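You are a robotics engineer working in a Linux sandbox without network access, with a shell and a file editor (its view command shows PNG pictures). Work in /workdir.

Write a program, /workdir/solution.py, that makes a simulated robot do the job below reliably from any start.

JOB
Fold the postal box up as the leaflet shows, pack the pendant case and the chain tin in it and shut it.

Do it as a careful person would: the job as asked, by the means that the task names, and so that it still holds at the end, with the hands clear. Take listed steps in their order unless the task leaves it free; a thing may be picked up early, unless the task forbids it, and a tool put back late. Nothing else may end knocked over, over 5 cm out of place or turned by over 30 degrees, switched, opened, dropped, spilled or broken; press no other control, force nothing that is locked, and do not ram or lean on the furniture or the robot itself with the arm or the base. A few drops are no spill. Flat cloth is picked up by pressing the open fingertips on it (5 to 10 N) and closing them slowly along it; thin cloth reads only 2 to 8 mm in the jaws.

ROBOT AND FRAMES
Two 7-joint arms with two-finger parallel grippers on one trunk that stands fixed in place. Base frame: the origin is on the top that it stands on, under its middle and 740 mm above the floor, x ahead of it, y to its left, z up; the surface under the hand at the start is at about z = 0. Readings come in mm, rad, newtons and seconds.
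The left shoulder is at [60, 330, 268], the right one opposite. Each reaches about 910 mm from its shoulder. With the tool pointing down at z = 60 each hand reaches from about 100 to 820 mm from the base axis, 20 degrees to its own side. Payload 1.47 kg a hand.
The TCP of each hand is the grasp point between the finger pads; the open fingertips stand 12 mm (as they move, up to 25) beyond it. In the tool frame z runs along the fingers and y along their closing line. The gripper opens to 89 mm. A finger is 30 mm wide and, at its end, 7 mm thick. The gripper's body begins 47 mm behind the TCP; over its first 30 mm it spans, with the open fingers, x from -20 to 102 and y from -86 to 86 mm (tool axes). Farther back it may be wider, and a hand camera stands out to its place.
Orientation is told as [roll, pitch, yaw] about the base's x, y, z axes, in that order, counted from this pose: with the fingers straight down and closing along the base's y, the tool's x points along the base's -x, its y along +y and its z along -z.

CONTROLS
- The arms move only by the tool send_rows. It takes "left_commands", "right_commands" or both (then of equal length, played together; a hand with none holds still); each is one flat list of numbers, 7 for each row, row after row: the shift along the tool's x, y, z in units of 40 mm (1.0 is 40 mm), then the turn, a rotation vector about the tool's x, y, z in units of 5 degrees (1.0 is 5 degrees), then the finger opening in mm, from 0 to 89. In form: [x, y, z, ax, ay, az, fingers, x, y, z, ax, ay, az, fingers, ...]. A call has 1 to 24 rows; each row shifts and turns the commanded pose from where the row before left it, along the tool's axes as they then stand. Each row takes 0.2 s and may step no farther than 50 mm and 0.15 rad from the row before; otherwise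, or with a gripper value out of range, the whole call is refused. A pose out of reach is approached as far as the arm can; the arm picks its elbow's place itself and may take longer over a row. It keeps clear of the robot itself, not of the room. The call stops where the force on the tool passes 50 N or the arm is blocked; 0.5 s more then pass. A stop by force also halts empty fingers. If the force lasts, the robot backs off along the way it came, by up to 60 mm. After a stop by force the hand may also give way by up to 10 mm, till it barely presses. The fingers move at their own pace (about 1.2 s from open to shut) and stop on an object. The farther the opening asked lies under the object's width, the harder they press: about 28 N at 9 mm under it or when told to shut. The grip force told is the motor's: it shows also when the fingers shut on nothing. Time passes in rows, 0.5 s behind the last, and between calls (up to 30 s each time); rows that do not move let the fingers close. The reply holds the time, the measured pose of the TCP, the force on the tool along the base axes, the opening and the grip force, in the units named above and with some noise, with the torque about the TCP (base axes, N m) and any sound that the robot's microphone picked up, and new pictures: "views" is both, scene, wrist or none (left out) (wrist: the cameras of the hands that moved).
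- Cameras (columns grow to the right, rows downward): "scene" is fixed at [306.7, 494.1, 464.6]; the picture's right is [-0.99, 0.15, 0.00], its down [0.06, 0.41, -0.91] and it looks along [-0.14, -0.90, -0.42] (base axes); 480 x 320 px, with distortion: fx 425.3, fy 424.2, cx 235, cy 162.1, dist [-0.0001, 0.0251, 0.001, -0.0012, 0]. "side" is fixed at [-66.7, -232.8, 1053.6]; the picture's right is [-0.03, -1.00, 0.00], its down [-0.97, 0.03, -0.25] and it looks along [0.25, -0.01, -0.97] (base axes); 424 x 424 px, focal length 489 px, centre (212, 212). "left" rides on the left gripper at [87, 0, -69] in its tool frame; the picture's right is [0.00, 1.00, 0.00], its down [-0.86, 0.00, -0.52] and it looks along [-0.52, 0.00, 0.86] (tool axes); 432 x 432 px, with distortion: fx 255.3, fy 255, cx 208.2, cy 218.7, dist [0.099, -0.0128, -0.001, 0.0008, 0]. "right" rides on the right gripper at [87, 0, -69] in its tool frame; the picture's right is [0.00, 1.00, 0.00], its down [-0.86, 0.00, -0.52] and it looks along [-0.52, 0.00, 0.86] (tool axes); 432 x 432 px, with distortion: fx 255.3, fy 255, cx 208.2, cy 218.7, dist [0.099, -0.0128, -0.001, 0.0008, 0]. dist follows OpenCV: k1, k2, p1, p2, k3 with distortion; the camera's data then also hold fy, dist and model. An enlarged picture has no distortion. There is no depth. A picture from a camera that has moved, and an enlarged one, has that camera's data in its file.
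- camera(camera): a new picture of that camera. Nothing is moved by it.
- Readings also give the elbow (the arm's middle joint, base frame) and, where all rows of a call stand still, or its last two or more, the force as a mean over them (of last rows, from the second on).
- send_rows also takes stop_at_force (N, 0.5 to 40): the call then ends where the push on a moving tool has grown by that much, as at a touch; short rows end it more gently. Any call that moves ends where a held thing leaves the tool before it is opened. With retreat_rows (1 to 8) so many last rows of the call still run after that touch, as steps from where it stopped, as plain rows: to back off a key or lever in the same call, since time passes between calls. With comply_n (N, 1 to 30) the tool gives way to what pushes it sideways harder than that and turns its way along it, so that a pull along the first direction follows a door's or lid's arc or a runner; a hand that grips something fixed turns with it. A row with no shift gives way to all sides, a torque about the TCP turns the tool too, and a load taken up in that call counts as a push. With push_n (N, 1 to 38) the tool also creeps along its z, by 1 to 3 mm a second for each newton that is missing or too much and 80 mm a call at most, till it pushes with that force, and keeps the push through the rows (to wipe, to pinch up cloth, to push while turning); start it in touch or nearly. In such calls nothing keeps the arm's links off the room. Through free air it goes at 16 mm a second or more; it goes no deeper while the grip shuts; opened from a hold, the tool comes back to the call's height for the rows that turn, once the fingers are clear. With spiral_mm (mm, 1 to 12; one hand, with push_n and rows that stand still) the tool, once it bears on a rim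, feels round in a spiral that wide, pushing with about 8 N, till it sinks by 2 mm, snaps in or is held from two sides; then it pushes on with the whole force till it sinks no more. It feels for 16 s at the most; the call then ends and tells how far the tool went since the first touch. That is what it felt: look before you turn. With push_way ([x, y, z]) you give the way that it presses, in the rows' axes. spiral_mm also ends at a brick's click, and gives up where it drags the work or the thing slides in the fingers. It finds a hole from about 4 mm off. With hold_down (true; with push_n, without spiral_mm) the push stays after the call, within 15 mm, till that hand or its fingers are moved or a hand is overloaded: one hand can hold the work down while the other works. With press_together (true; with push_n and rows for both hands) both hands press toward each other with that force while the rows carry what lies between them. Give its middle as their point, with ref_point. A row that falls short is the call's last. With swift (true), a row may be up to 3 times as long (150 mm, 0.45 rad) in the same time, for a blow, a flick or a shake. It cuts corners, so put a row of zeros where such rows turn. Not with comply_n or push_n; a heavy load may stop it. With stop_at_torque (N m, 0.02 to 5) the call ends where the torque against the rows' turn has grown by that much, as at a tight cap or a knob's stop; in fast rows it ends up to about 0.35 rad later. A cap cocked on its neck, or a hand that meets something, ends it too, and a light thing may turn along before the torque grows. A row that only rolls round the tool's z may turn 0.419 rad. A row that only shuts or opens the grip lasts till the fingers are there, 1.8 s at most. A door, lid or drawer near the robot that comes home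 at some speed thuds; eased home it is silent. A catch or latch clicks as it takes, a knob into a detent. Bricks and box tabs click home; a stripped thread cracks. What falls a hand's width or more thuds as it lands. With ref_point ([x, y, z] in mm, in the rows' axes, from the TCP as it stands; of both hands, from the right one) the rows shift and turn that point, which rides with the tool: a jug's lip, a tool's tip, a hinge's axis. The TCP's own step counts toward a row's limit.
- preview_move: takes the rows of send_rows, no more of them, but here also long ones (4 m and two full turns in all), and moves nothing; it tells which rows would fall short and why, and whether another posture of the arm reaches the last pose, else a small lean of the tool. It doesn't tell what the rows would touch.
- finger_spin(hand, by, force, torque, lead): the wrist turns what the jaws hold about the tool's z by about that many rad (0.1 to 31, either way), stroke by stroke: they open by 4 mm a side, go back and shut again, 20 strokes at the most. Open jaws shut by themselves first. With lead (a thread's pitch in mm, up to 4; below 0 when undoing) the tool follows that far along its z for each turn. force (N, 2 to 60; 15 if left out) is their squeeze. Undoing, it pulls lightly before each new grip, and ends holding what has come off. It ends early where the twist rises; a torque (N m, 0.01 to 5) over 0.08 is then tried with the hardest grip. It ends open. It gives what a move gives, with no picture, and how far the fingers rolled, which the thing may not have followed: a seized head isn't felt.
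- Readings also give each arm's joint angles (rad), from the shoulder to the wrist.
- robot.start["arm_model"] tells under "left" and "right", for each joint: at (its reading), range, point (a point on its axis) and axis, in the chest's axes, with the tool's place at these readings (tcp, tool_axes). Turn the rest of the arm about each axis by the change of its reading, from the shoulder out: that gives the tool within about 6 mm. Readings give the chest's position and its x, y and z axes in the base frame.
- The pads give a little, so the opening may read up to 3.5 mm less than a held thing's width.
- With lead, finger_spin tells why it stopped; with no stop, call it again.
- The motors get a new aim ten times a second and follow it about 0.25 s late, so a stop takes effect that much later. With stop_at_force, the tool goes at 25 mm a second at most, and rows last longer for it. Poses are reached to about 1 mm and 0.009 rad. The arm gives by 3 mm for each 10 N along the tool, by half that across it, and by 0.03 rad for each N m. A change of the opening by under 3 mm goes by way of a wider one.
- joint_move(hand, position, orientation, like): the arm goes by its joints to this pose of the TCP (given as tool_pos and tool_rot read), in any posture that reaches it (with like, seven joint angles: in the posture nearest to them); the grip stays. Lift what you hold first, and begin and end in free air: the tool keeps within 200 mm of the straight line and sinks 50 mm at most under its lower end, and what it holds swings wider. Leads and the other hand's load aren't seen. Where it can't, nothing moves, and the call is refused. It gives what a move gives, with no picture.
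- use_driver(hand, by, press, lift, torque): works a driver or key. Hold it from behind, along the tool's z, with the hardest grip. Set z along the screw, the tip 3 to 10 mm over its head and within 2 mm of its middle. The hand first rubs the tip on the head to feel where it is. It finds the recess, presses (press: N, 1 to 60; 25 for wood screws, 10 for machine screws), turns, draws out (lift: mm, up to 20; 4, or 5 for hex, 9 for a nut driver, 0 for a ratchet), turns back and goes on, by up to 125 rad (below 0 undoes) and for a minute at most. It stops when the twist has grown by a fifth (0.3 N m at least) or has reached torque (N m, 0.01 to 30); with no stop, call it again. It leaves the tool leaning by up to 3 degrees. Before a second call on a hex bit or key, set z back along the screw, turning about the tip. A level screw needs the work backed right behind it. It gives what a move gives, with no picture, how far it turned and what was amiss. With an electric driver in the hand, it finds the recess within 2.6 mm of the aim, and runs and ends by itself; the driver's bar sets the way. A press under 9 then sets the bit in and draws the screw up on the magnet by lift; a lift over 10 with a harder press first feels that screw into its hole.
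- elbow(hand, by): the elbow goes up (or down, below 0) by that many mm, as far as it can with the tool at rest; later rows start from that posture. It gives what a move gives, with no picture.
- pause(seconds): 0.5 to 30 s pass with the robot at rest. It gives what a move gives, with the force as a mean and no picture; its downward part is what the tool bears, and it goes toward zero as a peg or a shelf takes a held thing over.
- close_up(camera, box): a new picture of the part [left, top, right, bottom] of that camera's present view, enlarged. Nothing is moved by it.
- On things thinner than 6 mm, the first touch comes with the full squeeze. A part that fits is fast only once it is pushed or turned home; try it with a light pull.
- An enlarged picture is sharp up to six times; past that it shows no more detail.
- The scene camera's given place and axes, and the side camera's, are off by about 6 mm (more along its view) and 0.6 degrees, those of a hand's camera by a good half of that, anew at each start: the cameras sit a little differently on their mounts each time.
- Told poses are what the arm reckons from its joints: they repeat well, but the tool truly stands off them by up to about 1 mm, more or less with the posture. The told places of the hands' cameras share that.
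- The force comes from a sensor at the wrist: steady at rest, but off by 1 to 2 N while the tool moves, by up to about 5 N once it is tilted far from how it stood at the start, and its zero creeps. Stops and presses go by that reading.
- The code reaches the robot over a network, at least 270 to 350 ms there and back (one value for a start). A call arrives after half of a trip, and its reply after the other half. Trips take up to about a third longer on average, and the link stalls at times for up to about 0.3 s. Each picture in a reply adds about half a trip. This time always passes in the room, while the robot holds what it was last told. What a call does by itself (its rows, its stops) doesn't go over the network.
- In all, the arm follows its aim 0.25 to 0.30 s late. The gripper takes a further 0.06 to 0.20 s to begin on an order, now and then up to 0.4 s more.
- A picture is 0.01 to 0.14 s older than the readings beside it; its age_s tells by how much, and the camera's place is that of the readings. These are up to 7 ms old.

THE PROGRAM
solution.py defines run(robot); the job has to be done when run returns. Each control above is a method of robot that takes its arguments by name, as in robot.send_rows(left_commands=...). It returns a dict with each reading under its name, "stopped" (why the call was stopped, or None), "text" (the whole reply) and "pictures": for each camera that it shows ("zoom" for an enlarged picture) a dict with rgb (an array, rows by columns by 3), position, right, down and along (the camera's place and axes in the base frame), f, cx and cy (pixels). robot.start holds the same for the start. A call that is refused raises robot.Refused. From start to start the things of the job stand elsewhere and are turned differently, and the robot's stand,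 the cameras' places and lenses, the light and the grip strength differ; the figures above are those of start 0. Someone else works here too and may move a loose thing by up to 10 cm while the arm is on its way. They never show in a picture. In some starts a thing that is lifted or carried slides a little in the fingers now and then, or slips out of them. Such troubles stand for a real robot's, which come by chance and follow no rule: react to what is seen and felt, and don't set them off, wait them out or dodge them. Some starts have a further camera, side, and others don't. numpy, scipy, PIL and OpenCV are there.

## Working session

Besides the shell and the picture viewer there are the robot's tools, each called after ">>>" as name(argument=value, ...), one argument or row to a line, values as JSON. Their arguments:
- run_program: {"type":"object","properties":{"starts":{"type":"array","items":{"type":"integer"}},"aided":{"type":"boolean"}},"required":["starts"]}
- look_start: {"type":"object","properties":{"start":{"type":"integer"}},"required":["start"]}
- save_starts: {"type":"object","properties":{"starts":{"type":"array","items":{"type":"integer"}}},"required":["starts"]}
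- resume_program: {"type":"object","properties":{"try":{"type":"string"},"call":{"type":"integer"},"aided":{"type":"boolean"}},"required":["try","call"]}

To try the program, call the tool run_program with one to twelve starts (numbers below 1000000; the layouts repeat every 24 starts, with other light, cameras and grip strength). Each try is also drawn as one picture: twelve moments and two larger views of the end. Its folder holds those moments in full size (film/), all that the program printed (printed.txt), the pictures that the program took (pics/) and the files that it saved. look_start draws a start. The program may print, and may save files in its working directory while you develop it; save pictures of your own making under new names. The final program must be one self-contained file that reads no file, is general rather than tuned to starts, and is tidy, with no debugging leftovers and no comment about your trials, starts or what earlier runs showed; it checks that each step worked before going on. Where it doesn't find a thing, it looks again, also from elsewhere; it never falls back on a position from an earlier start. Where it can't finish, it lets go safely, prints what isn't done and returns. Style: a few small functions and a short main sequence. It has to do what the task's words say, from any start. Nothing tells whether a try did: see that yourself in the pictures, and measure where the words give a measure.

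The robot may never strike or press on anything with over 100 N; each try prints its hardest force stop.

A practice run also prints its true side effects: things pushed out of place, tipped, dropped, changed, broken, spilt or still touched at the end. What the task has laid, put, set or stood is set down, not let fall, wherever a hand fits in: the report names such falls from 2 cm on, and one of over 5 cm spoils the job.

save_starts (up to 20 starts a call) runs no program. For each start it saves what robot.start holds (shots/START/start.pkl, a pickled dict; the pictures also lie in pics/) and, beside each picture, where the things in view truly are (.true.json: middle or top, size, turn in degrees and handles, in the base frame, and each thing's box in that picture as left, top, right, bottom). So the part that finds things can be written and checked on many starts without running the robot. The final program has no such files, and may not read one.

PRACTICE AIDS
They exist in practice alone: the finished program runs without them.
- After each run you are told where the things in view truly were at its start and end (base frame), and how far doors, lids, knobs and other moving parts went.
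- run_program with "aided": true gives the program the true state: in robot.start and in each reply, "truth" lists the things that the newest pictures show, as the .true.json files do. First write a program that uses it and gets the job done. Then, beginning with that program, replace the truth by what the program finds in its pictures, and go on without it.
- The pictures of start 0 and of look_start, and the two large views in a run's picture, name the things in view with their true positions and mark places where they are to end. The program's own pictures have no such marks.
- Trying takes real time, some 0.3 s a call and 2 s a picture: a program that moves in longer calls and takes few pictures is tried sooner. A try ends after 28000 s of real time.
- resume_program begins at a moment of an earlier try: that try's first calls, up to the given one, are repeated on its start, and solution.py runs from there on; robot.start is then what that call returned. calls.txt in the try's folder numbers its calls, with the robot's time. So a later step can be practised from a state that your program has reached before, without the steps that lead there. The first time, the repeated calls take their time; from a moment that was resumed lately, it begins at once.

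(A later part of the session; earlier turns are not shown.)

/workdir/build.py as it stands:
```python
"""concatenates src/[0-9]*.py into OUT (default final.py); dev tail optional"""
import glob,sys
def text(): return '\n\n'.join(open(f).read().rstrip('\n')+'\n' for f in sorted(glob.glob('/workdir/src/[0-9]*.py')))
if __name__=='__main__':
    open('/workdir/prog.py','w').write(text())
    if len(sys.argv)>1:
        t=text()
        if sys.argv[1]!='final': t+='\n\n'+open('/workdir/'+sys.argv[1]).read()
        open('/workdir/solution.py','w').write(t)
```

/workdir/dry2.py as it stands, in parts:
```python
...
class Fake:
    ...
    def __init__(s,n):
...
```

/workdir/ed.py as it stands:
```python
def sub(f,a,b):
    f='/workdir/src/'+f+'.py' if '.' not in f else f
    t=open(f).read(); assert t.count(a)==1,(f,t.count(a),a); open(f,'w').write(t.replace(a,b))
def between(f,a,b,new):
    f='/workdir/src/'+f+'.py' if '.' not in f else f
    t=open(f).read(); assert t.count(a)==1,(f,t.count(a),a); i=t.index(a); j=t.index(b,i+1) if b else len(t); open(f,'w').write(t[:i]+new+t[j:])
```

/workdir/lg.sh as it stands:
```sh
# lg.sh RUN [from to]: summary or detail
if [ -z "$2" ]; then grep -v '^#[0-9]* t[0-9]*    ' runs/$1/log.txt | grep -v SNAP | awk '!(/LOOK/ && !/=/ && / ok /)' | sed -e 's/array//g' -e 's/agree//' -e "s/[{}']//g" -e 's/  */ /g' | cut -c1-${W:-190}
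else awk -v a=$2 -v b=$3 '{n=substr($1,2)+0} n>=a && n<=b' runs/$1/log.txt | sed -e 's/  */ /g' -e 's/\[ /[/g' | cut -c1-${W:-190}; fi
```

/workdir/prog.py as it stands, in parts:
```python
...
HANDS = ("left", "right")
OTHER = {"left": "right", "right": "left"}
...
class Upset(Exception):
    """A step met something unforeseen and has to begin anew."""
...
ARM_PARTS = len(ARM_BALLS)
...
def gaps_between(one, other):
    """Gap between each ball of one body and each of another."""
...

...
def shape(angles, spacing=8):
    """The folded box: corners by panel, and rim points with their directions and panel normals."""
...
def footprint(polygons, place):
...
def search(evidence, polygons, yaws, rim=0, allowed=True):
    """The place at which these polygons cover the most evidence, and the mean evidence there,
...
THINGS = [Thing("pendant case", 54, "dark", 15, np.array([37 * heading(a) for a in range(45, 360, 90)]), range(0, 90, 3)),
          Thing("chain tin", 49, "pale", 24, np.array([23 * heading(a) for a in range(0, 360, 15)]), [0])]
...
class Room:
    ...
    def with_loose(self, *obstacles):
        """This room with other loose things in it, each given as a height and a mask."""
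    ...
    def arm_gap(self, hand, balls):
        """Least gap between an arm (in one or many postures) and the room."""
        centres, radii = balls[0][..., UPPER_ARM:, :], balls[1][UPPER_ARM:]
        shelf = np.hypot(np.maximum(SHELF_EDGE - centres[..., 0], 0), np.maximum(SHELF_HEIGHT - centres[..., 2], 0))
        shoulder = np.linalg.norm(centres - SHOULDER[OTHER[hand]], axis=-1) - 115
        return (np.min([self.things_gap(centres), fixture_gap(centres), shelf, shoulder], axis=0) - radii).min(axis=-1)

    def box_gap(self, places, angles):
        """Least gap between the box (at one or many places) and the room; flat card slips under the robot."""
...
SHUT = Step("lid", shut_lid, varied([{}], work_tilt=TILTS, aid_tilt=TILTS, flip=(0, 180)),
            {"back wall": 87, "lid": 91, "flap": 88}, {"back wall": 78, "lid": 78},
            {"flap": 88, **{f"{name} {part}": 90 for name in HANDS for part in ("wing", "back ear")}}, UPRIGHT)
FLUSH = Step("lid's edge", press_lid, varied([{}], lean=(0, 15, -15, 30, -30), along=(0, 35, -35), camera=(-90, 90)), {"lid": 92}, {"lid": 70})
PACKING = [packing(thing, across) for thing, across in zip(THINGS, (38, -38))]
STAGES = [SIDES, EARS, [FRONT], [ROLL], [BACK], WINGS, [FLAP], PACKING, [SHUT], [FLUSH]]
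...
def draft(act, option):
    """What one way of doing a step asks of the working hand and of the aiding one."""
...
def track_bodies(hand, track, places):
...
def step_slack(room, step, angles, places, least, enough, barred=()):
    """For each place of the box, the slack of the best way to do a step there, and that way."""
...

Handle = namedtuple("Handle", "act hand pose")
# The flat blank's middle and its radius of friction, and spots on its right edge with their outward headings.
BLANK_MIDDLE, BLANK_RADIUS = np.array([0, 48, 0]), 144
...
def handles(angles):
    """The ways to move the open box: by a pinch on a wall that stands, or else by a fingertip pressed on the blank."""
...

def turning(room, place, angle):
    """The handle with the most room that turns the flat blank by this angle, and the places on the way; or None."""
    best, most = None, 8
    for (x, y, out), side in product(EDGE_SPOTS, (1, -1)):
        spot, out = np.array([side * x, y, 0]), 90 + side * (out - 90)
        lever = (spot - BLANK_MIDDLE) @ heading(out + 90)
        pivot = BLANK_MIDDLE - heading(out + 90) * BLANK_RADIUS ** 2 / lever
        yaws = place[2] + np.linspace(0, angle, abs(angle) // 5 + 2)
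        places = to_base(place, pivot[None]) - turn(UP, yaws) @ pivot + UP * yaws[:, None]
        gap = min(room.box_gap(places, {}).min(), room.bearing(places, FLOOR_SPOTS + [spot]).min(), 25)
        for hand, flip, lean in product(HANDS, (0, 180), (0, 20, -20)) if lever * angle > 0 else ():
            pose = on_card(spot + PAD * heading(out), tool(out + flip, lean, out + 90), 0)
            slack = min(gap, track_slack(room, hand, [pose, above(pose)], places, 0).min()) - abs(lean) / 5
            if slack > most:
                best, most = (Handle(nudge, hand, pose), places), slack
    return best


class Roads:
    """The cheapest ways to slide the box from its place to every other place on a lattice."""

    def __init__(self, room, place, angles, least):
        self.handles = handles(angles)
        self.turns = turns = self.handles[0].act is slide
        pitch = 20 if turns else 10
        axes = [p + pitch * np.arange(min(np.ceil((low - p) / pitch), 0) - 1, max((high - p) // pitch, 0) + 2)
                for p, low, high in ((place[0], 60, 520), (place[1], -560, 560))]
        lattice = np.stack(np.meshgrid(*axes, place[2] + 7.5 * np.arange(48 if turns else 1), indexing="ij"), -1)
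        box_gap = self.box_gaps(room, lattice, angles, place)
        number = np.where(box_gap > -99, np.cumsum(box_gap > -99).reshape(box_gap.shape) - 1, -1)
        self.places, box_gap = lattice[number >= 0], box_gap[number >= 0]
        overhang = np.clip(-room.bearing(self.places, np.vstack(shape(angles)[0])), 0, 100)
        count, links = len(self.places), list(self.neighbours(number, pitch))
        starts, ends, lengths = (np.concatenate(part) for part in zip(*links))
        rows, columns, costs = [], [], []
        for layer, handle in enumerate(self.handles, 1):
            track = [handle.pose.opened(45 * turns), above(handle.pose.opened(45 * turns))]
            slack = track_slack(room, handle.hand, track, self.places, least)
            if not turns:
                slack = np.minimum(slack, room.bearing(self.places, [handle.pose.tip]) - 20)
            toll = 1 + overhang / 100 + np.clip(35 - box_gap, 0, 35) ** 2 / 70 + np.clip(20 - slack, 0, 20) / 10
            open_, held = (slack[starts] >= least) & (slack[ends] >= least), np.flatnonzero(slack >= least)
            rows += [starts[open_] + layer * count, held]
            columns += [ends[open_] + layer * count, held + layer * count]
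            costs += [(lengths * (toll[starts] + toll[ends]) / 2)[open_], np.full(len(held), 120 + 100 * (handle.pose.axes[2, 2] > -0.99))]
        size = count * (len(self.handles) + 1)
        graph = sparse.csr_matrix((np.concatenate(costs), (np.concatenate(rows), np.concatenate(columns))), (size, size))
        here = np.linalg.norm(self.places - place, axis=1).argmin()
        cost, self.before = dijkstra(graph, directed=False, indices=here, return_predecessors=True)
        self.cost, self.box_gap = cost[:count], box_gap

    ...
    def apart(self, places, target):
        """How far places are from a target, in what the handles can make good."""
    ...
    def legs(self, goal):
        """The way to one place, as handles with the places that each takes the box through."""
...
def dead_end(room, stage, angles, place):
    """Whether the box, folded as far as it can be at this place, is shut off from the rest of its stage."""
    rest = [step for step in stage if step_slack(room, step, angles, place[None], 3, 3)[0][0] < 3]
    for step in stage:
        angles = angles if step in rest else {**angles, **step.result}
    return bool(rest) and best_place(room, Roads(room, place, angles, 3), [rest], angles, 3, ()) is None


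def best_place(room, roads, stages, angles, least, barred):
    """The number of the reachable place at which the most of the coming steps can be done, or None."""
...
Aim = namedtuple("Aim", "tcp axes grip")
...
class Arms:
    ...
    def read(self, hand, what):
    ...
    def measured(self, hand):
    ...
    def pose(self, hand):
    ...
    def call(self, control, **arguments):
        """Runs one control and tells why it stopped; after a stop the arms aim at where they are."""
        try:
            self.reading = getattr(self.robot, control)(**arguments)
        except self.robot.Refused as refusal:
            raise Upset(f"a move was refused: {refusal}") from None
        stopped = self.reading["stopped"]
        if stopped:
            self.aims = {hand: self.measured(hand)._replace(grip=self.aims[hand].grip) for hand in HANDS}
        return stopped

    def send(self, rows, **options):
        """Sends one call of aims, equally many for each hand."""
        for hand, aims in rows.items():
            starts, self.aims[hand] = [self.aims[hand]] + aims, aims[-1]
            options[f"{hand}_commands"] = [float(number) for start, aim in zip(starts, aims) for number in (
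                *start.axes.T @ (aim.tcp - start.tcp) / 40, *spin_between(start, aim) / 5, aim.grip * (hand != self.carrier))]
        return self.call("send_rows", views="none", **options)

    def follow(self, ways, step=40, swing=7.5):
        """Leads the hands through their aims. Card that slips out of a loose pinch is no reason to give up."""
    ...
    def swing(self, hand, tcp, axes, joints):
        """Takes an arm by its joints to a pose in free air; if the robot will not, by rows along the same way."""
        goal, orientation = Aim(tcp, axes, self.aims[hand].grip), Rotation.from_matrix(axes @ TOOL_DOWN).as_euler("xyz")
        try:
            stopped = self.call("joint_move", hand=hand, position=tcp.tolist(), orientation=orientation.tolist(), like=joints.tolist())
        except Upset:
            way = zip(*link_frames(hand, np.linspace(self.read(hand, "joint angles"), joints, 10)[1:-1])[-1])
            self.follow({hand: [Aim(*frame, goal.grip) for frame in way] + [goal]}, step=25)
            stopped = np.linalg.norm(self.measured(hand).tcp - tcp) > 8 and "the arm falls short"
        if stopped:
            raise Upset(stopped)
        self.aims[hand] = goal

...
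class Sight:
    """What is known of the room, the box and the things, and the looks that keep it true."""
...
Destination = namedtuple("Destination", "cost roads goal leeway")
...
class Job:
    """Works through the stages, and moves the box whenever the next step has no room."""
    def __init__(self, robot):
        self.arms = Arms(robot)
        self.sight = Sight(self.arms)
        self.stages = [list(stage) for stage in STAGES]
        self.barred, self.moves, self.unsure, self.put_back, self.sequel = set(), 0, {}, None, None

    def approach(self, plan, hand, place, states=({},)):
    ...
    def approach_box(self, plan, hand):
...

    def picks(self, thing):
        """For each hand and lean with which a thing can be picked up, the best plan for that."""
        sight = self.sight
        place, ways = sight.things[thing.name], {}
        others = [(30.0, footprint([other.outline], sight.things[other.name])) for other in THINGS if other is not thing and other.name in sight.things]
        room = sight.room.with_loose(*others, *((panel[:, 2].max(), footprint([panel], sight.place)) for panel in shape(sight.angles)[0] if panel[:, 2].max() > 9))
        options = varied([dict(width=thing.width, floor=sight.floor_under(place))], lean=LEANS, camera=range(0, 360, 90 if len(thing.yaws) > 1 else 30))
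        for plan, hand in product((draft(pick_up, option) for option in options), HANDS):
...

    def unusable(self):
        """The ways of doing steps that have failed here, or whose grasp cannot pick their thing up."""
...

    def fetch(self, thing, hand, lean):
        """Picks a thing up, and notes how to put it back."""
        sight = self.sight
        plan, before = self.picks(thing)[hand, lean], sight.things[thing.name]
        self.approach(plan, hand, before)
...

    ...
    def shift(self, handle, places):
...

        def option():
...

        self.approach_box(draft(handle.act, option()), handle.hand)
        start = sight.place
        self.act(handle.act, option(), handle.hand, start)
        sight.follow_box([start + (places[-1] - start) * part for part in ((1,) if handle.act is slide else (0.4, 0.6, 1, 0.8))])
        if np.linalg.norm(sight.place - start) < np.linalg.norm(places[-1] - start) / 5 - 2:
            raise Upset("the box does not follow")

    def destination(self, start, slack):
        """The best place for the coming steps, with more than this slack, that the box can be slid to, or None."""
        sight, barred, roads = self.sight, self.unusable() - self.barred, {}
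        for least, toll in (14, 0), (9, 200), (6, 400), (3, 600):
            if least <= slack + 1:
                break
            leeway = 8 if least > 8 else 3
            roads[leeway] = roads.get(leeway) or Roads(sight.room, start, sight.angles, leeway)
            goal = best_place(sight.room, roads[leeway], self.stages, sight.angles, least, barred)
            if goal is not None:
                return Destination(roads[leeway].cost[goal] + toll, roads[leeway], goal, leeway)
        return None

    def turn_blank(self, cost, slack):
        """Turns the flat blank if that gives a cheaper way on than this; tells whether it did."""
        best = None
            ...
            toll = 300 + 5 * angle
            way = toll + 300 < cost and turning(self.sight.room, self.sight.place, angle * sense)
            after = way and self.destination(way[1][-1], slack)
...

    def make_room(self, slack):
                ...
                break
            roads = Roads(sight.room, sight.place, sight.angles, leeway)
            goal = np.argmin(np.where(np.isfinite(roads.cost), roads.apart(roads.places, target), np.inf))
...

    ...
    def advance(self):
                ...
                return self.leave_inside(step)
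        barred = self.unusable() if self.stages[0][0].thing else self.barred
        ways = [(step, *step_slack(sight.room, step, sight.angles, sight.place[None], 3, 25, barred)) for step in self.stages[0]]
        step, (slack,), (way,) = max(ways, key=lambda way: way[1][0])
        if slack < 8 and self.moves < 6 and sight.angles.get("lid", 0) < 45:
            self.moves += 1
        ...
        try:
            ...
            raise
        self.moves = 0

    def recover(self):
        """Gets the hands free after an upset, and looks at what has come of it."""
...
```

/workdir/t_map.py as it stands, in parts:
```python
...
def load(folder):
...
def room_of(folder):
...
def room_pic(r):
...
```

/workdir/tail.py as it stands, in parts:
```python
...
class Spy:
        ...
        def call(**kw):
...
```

```bash
cd /workdir; cat > t_e.py <<'EOF'
import re,glob
for f in sorted(glob.glob('runs/04[789]_*/log.txt')+glob.glob('runs/03[6-9]_*/log.txt')):
    act=None; out=[]
    for l in open(f):
        if ' ACT ' in l: act=l.split()[3]+':'+re.search(r'\} (left|right)',l).group(1)[0]
        if 'LOOK' in l: act=None
        m=re.match(r'#(\d+) t\d+    se (.*)',l)
        if m and 'STOP' not in l:
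            for h,F,e in re.findall(r'([lr]) \[[^\]]*\] F\[([^\]]*)\] g[\d.]+ e(\d+)',m.group(2)):
                F=sum(float(x)**2 for x in F.split())**.5
                if int(e)>6+F*0.75: out.append(f'#{m.group(1)}{h} {act} e{e} F{F:.0f}')
    if out: print(f[5:-8],len(out),out[:7])
EOF
python3 t_e.py
```

```text
036_start1 11 ['#238r roll_front:l e31 F33', '#239r roll_front:l e31 F33', '#240r roll_front:l e31 F33', '#241r roll_front:l e31 F33', '#242r roll_front:l e31 F33', '#243r roll_front:l e31 F32', '#245r roll_front:l e29 F29']
036_start14 1 ['#221r roll_front:r e9 F0']
036_start17 4 ['#213r roll_front:l e27 F28', '#214r roll_front:l e27 F28', '#216r roll_front:l e27 F28', '#220l roll_front:l e8 F0']
036_start19 1 ['#263r roll_front:r e7 F1']
036_start3 1 ['#230l roll_front:l e7 F1']
036_start7 1 ['#243l roll_front:l e7 F1']
037_start0 1 ['#255r roll_front:r e8 F1']
037_start10 10 ['#316r roll_front:r e11 F0', '#332r fold_flap:l e33 F33', '#333r fold_flap:l e33 F33', '#334r fold_flap:l e33 F33', '#335r fold_flap:l e33 F33', '#336r fold_flap:l e33 F33', '#337r fold_flap:l e33 F33']
037_start11 1 ['#224l roll_front:l e7 F0']
037_start13 1 ['#333l roll_front:l e9 F3']
037_start15 2 ['#305r roll_front:r e18 F3', '#368r roll_front:r e11 F3']
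037_start2 2 ['#309l roll_front:l e13 F4', '#352l roll_front:l e15 F3']
037_start3 1 ['#231l roll_front:l e7 F0']
037_start4 62 ['#204r raise_front:l e32 F34', '#205r raise_front:l e32 F33', '#206r raise_front:l e32 F34', '#207r raise_front:l e32 F33', '#208r raise_front:l e32 F33', '#209r raise_front:l e32 F33', '#210r raise_front:l e32 F33']
037_start5 47 ['#222r roll_front:l e26 F23', '#223r roll_front:l e36 F34', '#224r roll_front:l e36 F33', '#225r roll_front:l e36 F34', '#226r roll_front:l e36 F33', '#227r roll_front:l e36 F33', '#228r roll_front:l e36 F33']
037_start6 22 ['#149r fold_side:l e25 F24', '#150r fold_side:l e34 F33', '#151r fold_side:l e34 F33', '#152r fold_side:l e34 F33', '#153r fold_side:l e34 F33', '#154r fold_side:l e34 F33', '#155r fold_side:l e34 F33']
037_start8 65 ['#182r raise_front:l e31 F33', '#183r raise_front:l e31 F32', '#184r raise_front:l e31 F33', '#185r raise_front:l e31 F33', '#186r raise_front:l e31 F32', '#187r raise_front:l e31 F32', '#188r raise_front:l e31 F32']
037_start9 1 ['#263r roll_front:r e10 F1']
038_start13 1 ['#299l roll_front:l e7 F1']
038_start15 1 ['#250r roll_front:r e10 F0']
038_start18 10 ['#303r fold_flap:l e34 F34', '#304r fold_flap:l e34 F34', '#305r fold_flap:l e34 F34', '#306r fold_flap:l e34 F34', '#307r fold_flap:l e34 F34', '#308r fold_flap:l e34 F34', '#309r fold_flap:l e34 F34']
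038_start2 1 ['#288l roll_front:l e9 F0']
038_start22 13 ['#200r raise_front:l e66 F1', '#234r roll_front:l e25 F23', '#235r roll_front:l e34 F31', '#236r roll_front:l e34 F31', '#237r roll_front:l e34 F31', '#238r roll_front:l e34 F31', '#239r roll_front:l e34 F31']
038_start4 1 ['#239r roll_front:r e12 F1']
038_start8 12 ['#222r roll_front:l e33 F34', '#223r roll_front:l e33 F34', '#224r roll_front:l e33 F34', '#225r roll_front:l e33 F34', '#226r roll_front:l e33 F34', '#227r roll_front:l e33 F34', '#229r roll_front:l e29 F28']
039_start20 1 ['#350l roll_front:l e7 F0']
039_start21 13 ['#350r roll_front:l e24 F24', '#351r roll_front:l e33 F31', '#352r roll_front:l e33 F32', '#353r roll_front:l e33 F32', '#354r roll_front:l e33 F32', '#355r roll_front:l e33 F32', '#356r roll_front:l e33 F32']
039_start26 1 ['#258l roll_front:l e7 F1']
039_start45 23 ['#288r raise_front:l e32 F33', '#289r raise_front:l e32 F33', '#290r raise_front:l e32 F34', '#291r raise_front:l e32 F33', '#292r raise_front:l e32 F33', '#293r raise_front:l e32 F33', '#294r raise_front:l e32 F33']
047_start49 11 ['#250r roll_front:l e31 F31', '#251r roll_front:l e31 F31', '#252r roll_front:l e31 F31', '#253r roll_front:l e31 F31', '#254r roll_front:l e31 F31', '#255r roll_front:l e31 F31', '#257r roll_front:l e29 F26']
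047_start50 1 ['#292l roll_front:l e8 F0']
047_start51 1 ['#241r roll_front:r e7 F0']
047_start55 11 ['#225r roll_front:l e33 F33', '#226r roll_front:l e33 F34', '#227r roll_front:l e33 F33', '#228r roll_front:l e33 F33', '#229r roll_front:l e33 F33', '#230r roll_front:l e33 F32', '#232r roll_front:l e29 F26']
047_start60 3 ['#261r roll_front:r e8 F1', '#292r raise_back:l e29 F31', '#294r raise_back:l e29 F31']
047_start69 1 ['#332r roll_front:r e10 F1']
048_start124 11 ['#251r roll_front:l e32 F33', '#252r roll_front:l e32 F33', '#253r roll_front:l e32 F34', '#254r roll_front:l e32 F33', '#255r roll_front:l e32 F33', '#256r roll_front:l e32 F33', '#258r roll_front:l e30 F27']
048_start125 12 ['#396r fold_flap:l e25 F24', '#397r fold_flap:l e34 F33', '#398r fold_flap:l e34 F33', '#399r fold_flap:l e34 F33', '#400r fold_flap:l e34 F33', '#401r fold_flap:l e34 F33', '#402r fold_flap:l e34 F33']
048_start126 14 ['#168r fold_side:l e25 F24', '#169r fold_side:l e34 F33', '#170r fold_side:l e34 F33', '#171r fold_side:l e34 F33', '#172r fold_side:l e34 F33', '#173r fold_side:l e34 F33', '#174r fold_side:l e34 F33']
048_start128 10 ['#240r roll_front:r e8 F1', '#392r fold_flap:l e31 F32', '#393r fold_flap:l e31 F32', '#394r fold_flap:l e31 F32', '#395r fold_flap:l e31 F32', '#396r fold_flap:l e31 F32', '#397r fold_flap:l e31 F32']
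048_start129 1 ['#264r roll_front:r e7 F0']
048_start131 14 ['#238r roll_front:r e10 F1', '#266r None e10 F1', '#271r None e17 F1', '#331r fold_wing:l e31 F33', '#332r fold_wing:l e31 F33', '#333r fold_wing:l e31 F33', '#334r fold_wing:l e31 F33']
048_start133 8 ['#313l roll_front:l e7 F1', '#329l raise_back:r e30 F32', '#330l raise_back:r e30 F32', '#331l raise_back:r e30 F32', '#332l raise_back:r e30 F32', '#333l raise_back:r e30 F32', '#334l raise_back:r e30 F32']
049_start146 12 ['#473r slide:r e31 F0', '#474r slide:r e68 F0', '#475r slide:r e68 F0', '#482r slide:r e41 F1', '#483r slide:r e77 F0', '#484r slide:r e77 F0', '#492r slide:r e40 F0']
049_start149 31 ['#131r fold_side:l e24 F23', '#132r fold_side:l e34 F34', '#133r fold_side:l e34 F34', '#134r fold_side:l e34 F34', '#135r fold_side:l e34 F34', '#136r fold_side:l e34 F34', '#137r fold_side:l e34 F34']
049_start150 1 ['#293r roll_front:r e10 F1']
049_start153 23 ['#102r fold_side:l e24 F23', '#103r fold_side:l e33 F32', '#104r fold_side:l e33 F32', '#105r fold_side:l e33 F32', '#106r fold_side:l e33 F32', '#107r fold_side:l e33 F32', '#108r fold_side:l e33 F32']
049_start156 1 ['#272r roll_front:r e12 F1']
049_start159 1 ['#250l roll_front:l e7 F1']
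049_start164 19 ['#299l roll_front:l e9 F0', '#323l raise_back:r e32 F34', '#324l raise_back:r e32 F31', '#325l raise_back:r e32 F31', '#326l raise_back:r e32 F31', '#327l raise_back:r e32 F31', '#328l raise_back:r e32 F31']
049_start165 26 ['#45r drag:r e86 F0', '#46r drag:r e97 F1', '#47r drag:r e98 F1', '#48r drag:r e97 F0', '#49r drag:r e97 F0', '#50r drag:r e97 F1', '#51r drag:r e97 F0']
```

```bash
cd /workdir
cat > e1.py <<'EOF'
from ed import *
sub('4_room','axis=-1) - 115','axis=-1) - 140')
sub('7_drive','''            self.aims = {hand: self.measured(hand)._replace(grip=self.aims[hand].grip) for hand in HANDS}
        return stopped
''','''            self.aim_at_rest(*HANDS)
        return stopped

    def aim_at_rest(self, *hands):
        self.aims.update({hand: self.measured(hand)._replace(grip=self.aims[hand].grip) for hand in hands})

    def falls_short(self, hand):
        """Whether the robot has kept a hand farther from its aim than its load explains."""
        missing = np.linalg.norm(self.measured(hand).tcp - self.aims[hand].tcp)
        return f"{hand} hand out of reach" in self.reading["text"] and missing > 8 + np.linalg.norm(self.read(hand, "force"))
''')
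sub('7_drive','''        return self.call("send_rows", views="none", **options)
''','''        stopped = self.call("send_rows", views="none", **options)
        short = [hand for hand in rows if self.falls_short(hand)]
        if short:
            self.aim_at_rest(*short)
            raise Upset("the arm falls short")
        return stopped
''')
sub('7_drive','''            self.follow({hand: [Aim(*frame, goal.grip) for frame in way] + [goal]}, step=25)
            stopped = np.linalg.norm(self.measured(hand).tcp - tcp) > 8 and "the arm falls short"
''','''            return self.follow({hand: [Aim(*frame, goal.grip) for frame in way] + [goal]}, step=25)
''')
sub('6_plan','''Handle = namedtuple("Handle", "act hand pose")
''','''class Handle(namedtuple("Handle", "act hand pose")):
    """A way to take hold of the box and move it."""

    @property
    def kind(self):
        return self.hand, *self.pose.tip[:2].round(), *self.pose.axes[:, 2].round(1)


''')
sub('6_plan','def turning(room, place, angle):','def turning(room, place, angle, barred):')
sub('6_plan','''            if slack > most:
                best, most = (Handle(nudge, hand, pose), places), slack
''','''            if slack > most and Handle(nudge, hand, pose).kind not in barred:
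                best, most = (Handle(nudge, hand, pose), places), slack
''')
sub('6_plan','''    def __init__(self, room, place, angles, least):
        self.handles = handles(angles)
''','''    def __init__(self, room, place, angles, least, barred=()):
        self.handles = [handle for handle in handles(angles) if handle.kind not in barred] or handles(angles)
''')
sub('9_job','''        self.barred, self.moves, self.unsure, self.put_back, self.sequel = set(), 0, {}, None, None
''','''        self.barred, self.bad_handles, self.moves = set(), set(), 0
        self.unsure, self.put_back, self.sequel = {}, None, None
''')
sub('9_job','''        self.approach_box(draft(handle.act, option()), handle.hand)
        start = sight.place
''','''        self.bad_handles.add(handle.kind)
        self.approach_box(draft(handle.act, option()), handle.hand)
        start = sight.place
''')
sub('9_job','''            raise Upset("the box does not follow")
''','''            raise Upset("the box does not follow")
        self.bad_handles.discard(handle.kind)
''')
sub('9_job','Roads(sight.room, start, sight.angles, leeway)','Roads(sight.room, start, sight.angles, leeway, self.bad_handles)')
sub('9_job','Roads(sight.room, sight.place, sight.angles, leeway)','Roads(sight.room, sight.place, sight.angles, leeway, self.bad_handles)')
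sub('9_job','self.sight.place, angle * sense)','self.sight.place, angle * sense, self.bad_handles)')
sub('9_job','''            raise
        self.moves = 0
''','''            raise
        self.bad_handles, self.moves = set(), 0
''')
EOF
python3 e1.py; python3 build.py tail.py; cat dry2.py; cat t_cnt.py
```

```text
"""dev: whole program on a kinematic stand-in with drawn pictures. usage: dry2.py LAYOUT..."""
import sys,io,time,traceback,contextlib
from t_room import *
import prog
np.set_printoptions(precision=0,suppress=True)
class Fake:
    class Refused(Exception): pass
    def __init__(s,n):
        log=survey(n); s.start=log[0]; s.old=[(k,p) for k,p,r in pics(log[1:]) if k in HANDS]; T=tru(log)
        s.col={c:table_colour([p for k,p in s.old if k==c]) for c in HANDS}
        s.place=boxpose(T); s.angles={}; s.packed={}; s.r=dict(s.start); s.t=0; s.n=0; s.worst=[]; s.job=None; s.ctx=''
        b=T['order board']; s.board=np.r_[b['centre'][:2],b['yaw']]; s.things={t.name:np.r_[T[t.name]['centre'][:2],b['yaw']] for t in THINGS}
        s.p={h:[np.array(s.r[h+'_tool_pos']),Rotation.from_euler('xyz',s.r[h+'_tool_rot']).as_matrix()@TOOL_DOWN,s.r[h+'_opening'],np.array(s.r[h+'_joint angles'])] for h in HANDS}
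    def out(s):
        r=dict(stopped=None,t=s.t); s.n+=1
        for h,(p,R,g,q) in s.p.items():
            r.update({h+'_tool_pos':p,h+'_tool_rot':Rotation.from_matrix(R@TOOL_DOWN).as_euler('xyz'),h+'_opening':g,h+'_force':np.zeros(3),h+'_joint angles':q})
        return r
    def chk(s,kind):
        B={h:body(h,s.p[h][3],s.p[h][2]) for h in HANDS}; g=gaps_between(*B.values()).min(); s.worst.append((g,'arms',kind,s.ctx))
        if s.job.sight.room and 'case' not in s.ctx and 'tin' not in s.ctx:
            for h in HANDS: s.worst.append((s.job.sight.room.arm_gap(h,B[h]),'room',kind,s.ctx))
        if kind=='jm':
            box=to_base(s.place,box_points(s.angles))
            for h in HANDS: s.worst.append((gaps_between(B[h],(box,np.zeros(len(box)))).min(),'box',kind,s.ctx))
    def send_rows(s,left_commands=None,right_commands=None,**kw):
        rows={h:np.reshape(c,(-1,7)) for h,c in(('left',left_commands),('right',right_commands)) if c}
        n={len(c) for c in rows.values()}; assert len(n)==1; n=n.pop(); s.t+=.2*n+.9
        for i in range(n):
            for h,c in rows.items():
                w=c[i]; p,R,g,q=s.p[h]; assert n<=24 and np.linalg.norm(w[:3])*40<=50 and np.radians(np.linalg.norm(w[3:6])*5)<=.15 and 0<=w[6]<=89
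                p,R=p+R@w[:3]*40,R@Rotation.from_rotvec(np.radians(w[3:6]*5)).as_matrix(); g=max(w[6],50) if s.job.arms.carrier==h else w[6]
                q,sp=solve(h,Pose(p+R[:,2]*tip_length(g),R,g)); s.worst.append((sp*250,'reach','rows',s.ctx)); s.p[h]=[p,R,g,q]
            s.chk('rows')
        return s.out()
    def joint_move(s,hand,position,orientation,like):
        q0=s.p[hand][3]; s.t+=1.7+1.05*abs(like-q0).max()
        for q in np.linspace(q0,like,25): s.p[hand][3]=q; s.chk('jm')
        s.p[hand][:2]=np.array(position),Rotation.from_euler('xyz',orientation).as_matrix()@TOOL_DOWN
        return s.out()
    def pause(s,seconds): s.t+=seconds; return s.out()
    def camera(s,camera):
        s.t+=.6; s.n+=1
        for i,(k,p) in enumerate(s.old):
            if k==camera: return dict(pictures={k:s.old.pop(i)[1]})
        p,R=s.p[camera][:2]; c=s.col[camera]
        pic=dict(position=p+R@[87,0,-69],right=R[:,1],down=R@unit(np.array([-.86,0,-.52])),along=R@unit(np.array([-.52,0,.86])),f=255,cx=216,cy=216)
        colour=lambda r,b,l:tuple(float(x) for x in np.minimum(np.exp(np.array([c[0]+r,0,c[1]+b])+np.log(90)+l),255))
        im=np.zeros((432,432,3),np.uint8); im[:]=colour(0,0,0); A=np.stack([pic[k] for k in('right','down','along')],1)
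        def poly(P,col):
            L=(P-pic['position'])@A; cv2.fillPoly(im,[np.round((L[:,:2]/np.maximum(L[:,2:],10)*255+216)*16).astype(np.int32)],col,cv2.LINE_AA,4)
        poly(to_base(s.board,BOARD),colour(.32,-.19,.3))
        for P in shape(s.angles)[0]: poly(to_base(s.place,P),colour(.2,-.04,.7))
        for t in THINGS:
            if t.name in s.things: poly(to_base(s.things[t.name],t.outline*1.06+UP*t.level),colour(.14,.12,-.4) if t.width>50 else colour(.16,.03,.8))
            if t.name in s.packed: poly(to_base(s.place,t.outline*1.06+UP*t.level+[*s.packed[t.name],0]),colour(.14,.12,-.4) if t.width>50 else colour(.16,.03,.8))
        return dict(pictures={camera:dict(pic,rgb=im)})
prog.compliance=lambda h,q:np.zeros((3,3)); Hand.check_width=Hand.check_resistance=lambda s,*a:None; Hand.feel=lambda s,f=Hand.feel:(f(s)[0],s.__dict__.get('ld',np.zeros(3))+[0,0,3.])
def _press(s,l,**k): s.ld=l*.9; return np.zeros(3)
Hand.press=_press
_act,_do=Job.act,Job.do
def act(j,a,option,hand,place):
    f=j.arms.robot; name=getattr(a,'func',a).__name__; f.log.append(f'{name[:5]}' if name in('slide','drag','nudge') else ''); _act(j,a,option,hand,place)
    if a in (slide,drag):
        d=option['places'][-1]*(1 if a is slide else .7); f.place=np.r_[to_base(f.place,np.array([[d[0],d[1],0]]))[0,:2],f.place[2]+d[2]]; f.log[-1]=f"{name[0].upper()}{hand[0]}"
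    elif name=='nudge':
        d=option["places"][-1]*[1,1,.85]; f.place=np.r_[to_base(f.place,np.array([[d[0],d[1],0]]))[0,:2],f.place[2]+d[2]]; f.log[-1]=f"N{hand[0]}"
    elif a is set_down: f.packed[f.step.name]=option['spot']
    elif a is level: f.log.append('L'+hand[0])
    elif a is pick_up: f.things.pop(f.step.name)
    else: f.angles.update(f.step.result); f.log.append(''.join(w[0] for w in f.step.name.split())+':'+hand[0]+(f'@{f.place}' if f.place is not f.last else '')); f.last=f.place
def do(j,step,*a): j.arms.robot.step=step; j.arms.robot.ctx=step.name; _do(j,step,*a); j.arms.robot.ctx='after '+step.name.split()[0]
Job.act,Job.do=act,do
_init=Job.__init__
def init(j,robot): _init(j,robot); robot.job=j
Job.__init__=init
def one(n):
    f=Fake(n); f.log=[]; f.last=None; t=time.time(); o=io.StringIO()
    with contextlib.redirect_stdout(o):
        try: prog.run(f)
        except Exception: print(traceback.format_exc()[-900:])
    w={}
    for g,*k in sorted(f.worst,key=lambda x:x[0]):
        if g<6: w.setdefault((k[0],k[1]),(round(g),k[2]))
    txt=list(dict.fromkeys(l[:110] for l in o.getvalue().splitlines())) if 'Traceback' not in o.getvalue() else o.getvalue().splitlines()
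    return f"{n}: cpu {time.time()-t:.0f} sim {f.t:.0f} calls {f.n} "+' '.join(x for x in f.log if x and ('-v' in sys.argv or ':' not in x)).replace('  ',' ')+(f'\n   tight {w}' if w else '')+''.join('\n   '+l for l in txt)
if __name__=='__main__':
    from multiprocessing import Pool
    with Pool(2) as P:
        for o in P.imap(one,[int(a) for a in sys.argv[1:] if a[0]!='-']): print(o,flush=True)
from t_map import *
X=np.stack(np.meshgrid(np.arange(100,480,20),np.arange(-520,521,20),np.arange(0,360,7.5),indexing='ij'),-1).reshape(-1,3).astype(float)
def one(f):
    r=room_of('runs/'+f); A={}; out=f+': '; x0=X[r.bearing(X,FLOOR_SPOTS)>5]
    for st in STAGES:
        for s in st[-1:]:
            a={**A,**{k:v for o in st if o is not s for k,v in o.result.items()}}
            x=x0[r.box_gap(x0,a)>2]; v=step_slack(r,s,a,x,3,14)[0]; out+=f"{s.name} {(v>=3).sum()}/{(v>=14).sum()}; "
        for s in st: A.update(s.result); A.update(s.locks)
    return out
from multiprocessing import Pool
with Pool(2) as P:
    for o in P.imap(one,('048_start133','047_start68','047_start69','047_start60','047_start43','047_start55')): print(o,flush=True)
```

```bash
cd /workdir; cat > e1.py <<'EOF'
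from ed import *
between('7_drive','    def falls_short(self, hand):','    def send(','''    def shortfall(self, hand):
        """By how much the robot has kept a hand farther from its aim than its load explains."""
        missing = np.linalg.norm(self.measured(hand).tcp - self.aims[hand].tcp) - np.linalg.norm(self.read(hand, "force"))
        return missing if f"{hand} hand out of reach" in self.reading["text"] else 0

''')
between('7_drive','        short = [hand for hand in rows','        return stopped\n\n    def follow','''        short = {hand: self.shortfall(hand) for hand in rows}
        self.aim_at_rest(*(hand for hand in rows if short[hand] > 2))
        if max(short.values()) > 8:
            raise Upset("the arm falls short")
''')
sub('dry2.py',"r=dict(stopped=None,t=s.t)","r=dict(stopped=None,t=s.t,text='')")
EOF
python3 e1.py; python3 build.py tail.py; export OMP_NUM_THREADS=1 OPENBLAS_NUM_THREADS=1; time timeout 570 python3 dry2.py -v 21 12
```

```text
21: cpu 288 sim 1016 calls 552 Nr Dr Dr Dr Dr rs:r@[160. 168. -45.] Sl ls:r@[221. 309. 97.] Sr lbe:r@[200. 209. 119.] lfe:l Sr Sr rfe:r@[240. 187. 712.] Sl rbe:l@[240. 388. 735.] fw:r Sl Sr iw:r@[ 301. 109. 1087.] Sr bw:l@[ 241. 148. 1432.] Sr lw:l@[ 120. 148. 1710.] Ll Sr Sl rw:r@[ 242. 328. 2347.] Lr f:r Lr Sl
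   tight {('reach', 'rows'): (-54, ''), ('room', 'rows'): (4, 'inner wall')}
   giving up, there is no room for the pendant case; not done: pendant case, lid, lid's edge
12: cpu 182 sim 891 calls 485 Nl Dr Dr rs:r@[170. 131. -85.] Sr ls:r@[270. 131. -3.] rfe:r rbe:l Sr lfe:l@[269. 172. 102.] lbe:r Sr fw:r@[349. 131. 365.] iw:r bw:l Sr rw:r@[169. 30. 642.] Ll lw:l Ll Sr f:r@[329. 109. 912.] Ll l:r le:l
   tight {('reach', 'rows'): (-40, '')}
real	4m48.516s
user	7m42.799s
sys	0m4.130s
```

```bash
cd /workdir; cat t_map.py | head -40; cat > t_p.py <<'EOF'
from t_map import *
import types
r=room_of('runs/049_start165')
A={}
for st in STAGES[:7]:
    for s in st: A.update(s.result); A.update(s.locks)
job=Job.__new__(Job); sg=Sight.__new__(Sight); job.sight=sg; sg.room=r; sg.angles=A; sg.place=np.array([242,328,2347.]); sg.board=np.array([203,-122,-15.])
sg.things={'pendant case':np.array([215,-76,-15.]),'chain tin':np.array([191,-167,0.])}
for t in THINGS: print(t.name,list(job.picks(t)))
job.stages=[list(s) for s in STAGES[7:]]; job.barred=set(); job.bad_handles=set()
bar=job.unusable()
for s in PACKING: print(s.name,len(s.options),step_slack(r,s,A,sg.place[None],3,25,bar)[0])
d=job.destination(sg.place,-99); print(d.cost,d.roads.places[d.goal],[(h.hand,p[-1]) for h,p in d.roads.legs(d.goal)])
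P=d.roads.places[d.goal]
for s in PACKING+[SHUT,FLUSH]: print(s.name,step_slack(r,s,A,P[None],3,25,bar)[0])
room_pic(r)
EOF
export OMP_NUM_THREADS=1 OPENBLAS_NUM_THREADS=1; time python3 t_p.py
```

```text
import pickle,sys,glob
from prog import *
from sv import show
def load(folder):
    out=[]; f=open(folder+'/looks.pkl','rb')
    while True:
        try: out.append(pickle.load(f))
        except EOFError: return out
def views_of(l,mounts=np.zeros(12)):
    return [View(c,{**p,'rgb':cv2.imdecode(p['png'],1)},t,mounts.reshape(2,6)[HANDS.index(c)]) for c,p,t in l['raw']]
def pics(l): return [cv2.imdecode(p['png'],1) for c,p,t in l['raw']]
def room_of(folder):
    r=Room.__new__(Room); r.__dict__.update(pickle.load(open(folder+'/room.pkl','rb'))); return r
def room_pic(r):
    im=np.zeros(GRID.shape[:2]+(3,),np.uint8); im[r.support>0]=(40,140,60); im[r.fixed[0][1]<0]=(230,200,0); im[r.fixed[1][1]<0]=(220,40,40); im[r.loose[0][1]<0]=(160,110,50); im[fixture_gap(GRID)<0]=255
    for x in range(-400,760,100): im[int((x+400)/4),::4]=128
    for y in range(-900,900,100): im[::4,int((y+900)/4)]=128
    return np.ascontiguousarray(im[::-1,::-1])
if __name__=='__main__':
    folder=glob.glob('runs/'+sys.argv[1])[0]; L=load(folder)
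    show(pics(L[0])+[room_pic(room_of(folder))],4,330)
pendant case [('left', 0), ('right', 0), ('left', -15), ('right', -15), ('left', 12), ('right', 12), ('left', -28), ('right', -28), ('left', 20), ('right', 20), ('left', 26), ('right', 26)]
chain tin [('left', 0), ('right', -15), ('left', 12), ('right', 12), ('left', -28), ('right', -28), ('left', 20), ('right', 20), ('left', 26), ('right', 26)]
pendant case 10 [-99.]
chain tin 21 [27.54975539]
419.2587851273742 [ 262.  168. 2347.] [('left', array([ 262.,  168., 2347.]))]
pendant case [35.71402998]
chain tin [26.11102551]
lid [20.]
lid's edge [32.3455657]
real	0m13.989s
user	0m13.638s
sys	0m0.336s
```

```bash
cd /workdir; python3 - <<'EOF'
from ed import *
sub('dry2.py',"    w={}\n","    w={}\n    if f.job.stages: pickle.dump(dict(room=f.job.sight.room,stages=[[x.name for x in s] for s in f.job.stages],**{k:getattr(f.job.sight,k) for k in('place','angles','things','board')},packed=f.packed,barred=f.job.barred),open(f'stuck{n}.pkl','wb'))\n")
sub('dry2.py',"import sys,io","import pickle,sys,io")
EOF
export OMP_NUM_THREADS=1 OPENBLAS_NUM_THREADS=1; time timeout 570 python3 dry2.py -v 21 2
```

```text
21: cpu 289 sim 1016 calls 552 Nr Dr Dr Dr Dr rs:r@[160. 168. -45.] Sl ls:r@[221. 309. 97.] Sr lbe:r@[200. 209. 119.] lfe:l Sr Sr rfe:r@[240. 187. 712.] Sl rbe:l@[240. 388. 735.] fw:r Sl Sr iw:r@[ 301. 109. 1087.] Sr bw:l@[ 241. 148. 1432.] Sr lw:l@[ 120. 148. 1710.] Ll Sr Sl rw:r@[ 242. 328. 2347.] Lr f:r Lr Sl
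   tight {('reach', 'rows'): (-54, ''), ('room', 'rows'): (4, 'inner wall')}
   giving up, there is no room for the pendant case; not done: pendant case, lid, lid's edge
2: cpu 118 sim 873 calls 476 Dr Dr Dr ls:r@[184. 87. 114.] Sr rs:l@[244. -14. 444.] rfe:r lfe:l rbe:r Sr lbe:r@[262. 167. 467.] fw:l Sr iw:l@[221. 146. 474.] Sr bw:r@[202. 126. 557.] lw:l Ll rw:l Ll f:r Ll Sr l:r@[262. 125. 902.] le:r
real	4m49.025s
user	6m40.880s
sys	0m3.808s
```

```bash
cd /workdir; cat > t_p.py <<'EOF'
from t_map import *
d=pickle.load(open('stuck21.pkl','rb')); print({k:v for k,v in d.items() if k not in('room','angles')}); print({k:round(v) for k,v in d['angles'].items()})
job=Job.__new__(Job); sg=Sight.__new__(Sight); job.sight=sg; sg.__dict__.update(d); r=sg.room; A=sg.angles
for t in THINGS[:1]: print(t.name,list(job.picks(t)))
job.stages=[[PACKING[0]]]+[list(s) for s in STAGES[8:]]; job.barred=set(); job.bad_handles=set()
bar=job.unusable()
for s in PACKING: print(s.name,len(s.options),step_slack(r,s,A,sg.place[None],3,25,bar)[0],step_slack(r,s,A,sg.place[None],3,25)[0], r.box_gap(sg.place,A))
print([(o['lean'],o['camera']) for o in PACKING[0].options])
d=job.destination(sg.place,-99); print(d.cost,d.roads.places[d.goal],[(h.hand,p[-1]) for h,p in d.roads.legs(d.goal)])
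EOF
export OMP_NUM_THREADS=1 OPENBLAS_NUM_THREADS=1; time python3 t_p.py
```

```text
{'stages': [['pendant case'], ['lid'], ["lid's edge"]], 'place': array([ 262.1248035 ,  147.61197684, 2346.77768013]), 'things': {'pendant case': array([212., -76.,  81.])}, 'board': array([ 200., -124.,  165.]), 'packed': {'chain tin': (-38, 2)}, 'barred': set()}
{'right side': 90, 'right front ear': 90, 'right back ear': 87, 'left side': 90, 'left front ear': 90, 'left back ear': 79, 'front wall': 90, 'wall top': 93, 'inner wall': 86, 'back wall': 35, 'lid': 10, 'left wing': 90, 'right wing': 91, 'flap': 45}
pendant case []
pendant case 10 [-99.] [53.64049415] 34.013606269023796
chain tin 21 [79.07689465] [79.07689465] 34.013606269023796
[(0, 0), (0, 180), (-15, 0), (-15, 180), (12, 0), (12, 180), (-28, 0), (-28, 180), (20, 0), (26, 0)]Traceback (most recent call last):
  File "/workdir/t_p.py", line 9, in <module>
    d=job.destination(sg.place,-99); print(d.cost,d.roads.places[d.goal],[(h.hand,p[-1]) for h,p in d.roads.legs(d.goal)])
                                           ^^^^^^
AttributeError: 'NoneType' object has no attribute 'cost'

real	0m17.588s
user	0m16.778s
sys	0m0.470s
```

```bash
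cd /workdir; cat > e1.py <<'EOF'
from ed import *
between('6_plan','    return bool(rest) and best_place(',None,'''    return bool(rest) and next(best_places(room, Roads(room, place, angles, 3), [rest], angles, 3, ()), None) is None


def best_places(room, roads, stages, angles, least, barred):
    """The numbers of reachable places, well apart, for the next step; first those that serve the most of the coming steps."""
    live = np.flatnonzero(np.isfinite(roads.cost) & (roads.cost > 0) & (roads.box_gap >= min(least, 10)))
    slack, served = np.full(len(roads.places), 25.0), np.zeros(len(roads.places))
    for stage in stages:
        if len(live) > 4000:
            live = live[np.linspace(0, len(live) - 1, 4000).astype(int)]
        slacks = np.array([step_slack(room, step, angles, roads.places[live], least, 25, barred)[0] for step in stage])
        count = (slacks >= least).sum(axis=0)
        slack[live] = np.minimum(slack[live], np.where(slacks >= least, slacks, 99).min(axis=0))
        served[live] += count
        live = live[count == len(stage)]
        if not len(live):
            break
        for step in stage:
            angles = {**angles, **step.result}
    live, price = np.flatnonzero(served), roads.cost - 30 * slack - 1e6 * served
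    while len(live):
        goal = live[np.argmin(price[live])]
        yield goal
        live = live[roads.apart(roads.places[live], roads.places[goal]) > (40 if roads.turns else 100)]
''')
sub('9_job','''    def picks(self, thing):
        """For each hand and lean with which a thing can be picked up, the best plan for that."""
''','''    def picks(self, thing, box):
        """For each hand and lean that can pick a thing up, with the box at this place (if any), the best plan for that."""
''')
sub('9_job','''        room = sight.room.with_loose(*others, *((panel[:, 2].max(), footprint([panel], sight.place)) for panel in shape(sight.angles)[0] if panel[:, 2].max() > 9))
''','''        raised = [panel for panel in shape(sight.angles)[0] if panel[:, 2].max() > 9 and box is not None]
        room = sight.room.with_loose(*others, *((panel[:, 2].max(), footprint([panel], box)) for panel in raised))
''')
between('9_job','    def unusable(self):','    def fetch(','''    def unusable(self, box):
        """The ways of packing whose grasp cannot pick their thing up, with the box at this place (if any)."""
        barred = set()
        for step in (step for stage in self.stages for step in stage if step.thing and step.name in self.sight.things):
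            picks = self.picks(step.thing, box)
            barred |= {kind(step, option, hand) for option, hand in product(step.options, HANDS) if (hand, option["lean"]) not in picks}
        return barred

    def ways(self, place, barred=frozenset()):
        """For each step of the present stage, with the box at this place: the slack of its best way, the step, and that way."""
        barred = barred | (self.unusable(place) if self.stages[0][0].thing else set())
        found = [step_slack(self.sight.room, step, self.sight.angles, place[None], 3, 25, barred) for step in self.stages[0]]
        return [(slack, step, way) for step, ((slack,), (way,)) in zip(self.stages[0], found)]

''')
sub('9_job','self.picks(thing)[hand, lean]','self.picks(thing, sight.place)[hand, lean]')
between('9_job','    def destination(self, start, slack):','    def turn_blank(','''    def destination(self, start, slack):
        """The best place for the coming steps, with more than this slack, that the box can be slid to, or None."""
        room, angles, barred, maps = self.sight.room, self.sight.angles, self.unusable(None), {}
        for least, toll in (14, 0), (9, 200), (6, 400), (3, 600):
            if least <= slack + 1:
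                break
            leeway = 8 if least > 8 else 3
            roads = maps[leeway] = maps.get(leeway) or Roads(room, start, angles, leeway, self.bad_handles)
            for goal in best_places(room, roads, self.stages, angles, least, barred):
                place = roads.places[goal]
                if max(way[0] for way in self.ways(place)) >= least and (roads.turns or not dead_end(room, self.stages[0], angles, place)):
                    return Destination(roads.cost[goal] + toll, roads, goal, leeway)
        return None

''')
between('9_job','        barred = self.unusable() if','        if slack < 8 and','''        slack, step, way = max(self.ways(sight.place, self.barred), key=lambda way: way[0])
''')
EOF
python3 e1.py; python3 build.py tail.py; sed -i 's/job.picks(t)/job.picks(t,sg.place)/; s/job.unusable()/job.unusable(sg.place)/' t_p.py; export OMP_NUM_THREADS=1 OPENBLAS_NUM_THREADS=1; time python3 t_p.py | tail -1; grep -n "best_place\b\|best_place(" src/*.py
```

```text
797.0394577698852 [ 222.1248035   127.61197684 2511.77768013] [('right', array([ 222.1248035 ,  127.61197684, 2511.77768013]))]
real	0m12.374s
user	0m11.895s
sys	0m0.345s
```

```bash
cd /workdir; python3 - <<'EOF'
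from ed import *
sub('9_job','in self.ways(place)) >= least and','in self.ways(place)) >= least - 2 and')
EOF
python3 build.py tail.py; W=200 ./lg.sh 038_start22 196 204; cat > t_ag.py <<'EOF'
from t_map import *
import re,prog
# arm-arm gaps of the steps as really run
rows=[]
acts={getattr(s.act,'func',s.act).__name__ for st in STAGES for s in st}
for f in sorted(glob.glob('runs/04[89]_*/log.txt')):
    place=None
    for l in open(f):
        m=re.search(r'LOOK \d+ ok \[([^\]]*)\]',l)
        if m: place=np.array(m.group(1).split(),float)
        m=re.search(r'ACT (\w+) (\{.*?\}) (left|right) (\{.*\})',l)
        if m and m.group(1) in acts and m.group(1) not in('set_down','press_lid'):
            try: plan=draft(partial(getattr(prog,m.group(1)),**eval(m.group(2))),eval(m.group(4)))
            except TypeError: continue
            hand=m.group(3)
            work,aid=(track_bodies(h,t,place[None]) for h,t in zip((hand,OTHER[hand]),plan.tracks))
            G=np.min([gaps_between(work[i],aid[j])[0] for i,j in plan.pairs],axis=0)
            A=ARM_PARTS
            rows.append((G[:A,:A].min(),min(G[:A,A:].min(),G[A:,:A].min()),G[A:,A:].min(),m.group(1),f[5:-8],l.split()[0]))
rows.sort()
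for r in rows[:25]: print('%.0f %.0f %.0f'%r[:3],*r[3:])
print(len(rows))
EOF
export OMP_NUM_THREADS=1 OPENBLAS_NUM_THREADS=1; python3 t_ag.py
```

```text
#196 t398 se l [-0.1 -51.2 63.8] F[-1. -2.7 -0.3] g76.4 e2 r [-0.5 35.9 8.8] F[-0.6 4.9 30.8] g0.0 e25 
#197 t400 se l [-0.2 -42.3 65.1] F[0.4 -6.5 -3. ] g77.2 e3 r [-0.5 35.9 8.8] F[-0.7 5.1 30.8] g0.0 e25 
#198 t403 se l [0.5 -130.3 147.1] F[-0. 0.5 -0.4] g76.0 e1 r [-0.5 35.9 8.8] F[-0.6 5.3 31.1] g0.0 e25 
#199 t405 se r [0. 36. 21.5] F[-0.5 0.6 -0.5] g0.0 e0 q3=-0.3 
#200 t407 se r [-0.4 51.7 51.5] F[-0.6 0.8 -0.3] g0.0 e66 q3=-0.5 
#203 t407 LOOK 2 ok [260.3 267.6 126.5] err [-0.4 2.9 0.1] agree 121 9 fw=42/43 wt=14/13 iw=0/0
#203 t407 SNAP ['inner wall']
#204 t411 se l [-0.5 -126.6 143.4] F[0.2 0.5 -0.4] g49.9 e1 
11 57 16 fold_wing 048_start125 #344
11 39 13 fold_side 049_start150 #104
13 65 13 fold_side 049_start153 #122
13 71 29 fold_ear 048_start129 #182
14 70 28 fold_wing 049_start157 #377
14 66 37 fold_ear 049_start156 #169
15 54 18 fold_ear 049_start153 #228
16 63 14 fold_wing 049_start153 #403
16 64 18 fold_wing 049_start156 #332
16 64 18 fold_wing 049_start150 #410
16 57 29 fold_ear 048_start131 #116
17 65 16 fold_wing 049_start146 #365
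17 58 18 fold_ear 049_start146 #176
17 19 12 fold_ear 048_start126 #225
17 18 16 fold_wing 049_start149 #432
18 73 29 fold_ear 048_start133 #220
18 56 22 roll_front 049_start164 #280
18 54 29 fold_ear 049_start156 #148
19 55 11 fold_ear 049_start157 #213
19 35 14 fold_flap 048_start130 #485
19 49 22 roll_front 048_start133 #293
20 70 16 fold_wing 048_start130 #380
20 71 29 fold_ear 048_start120 #139
20 70 14 fold_side 049_start149 #104
21 27 46 fold_flap 048_start124 #417
232
```

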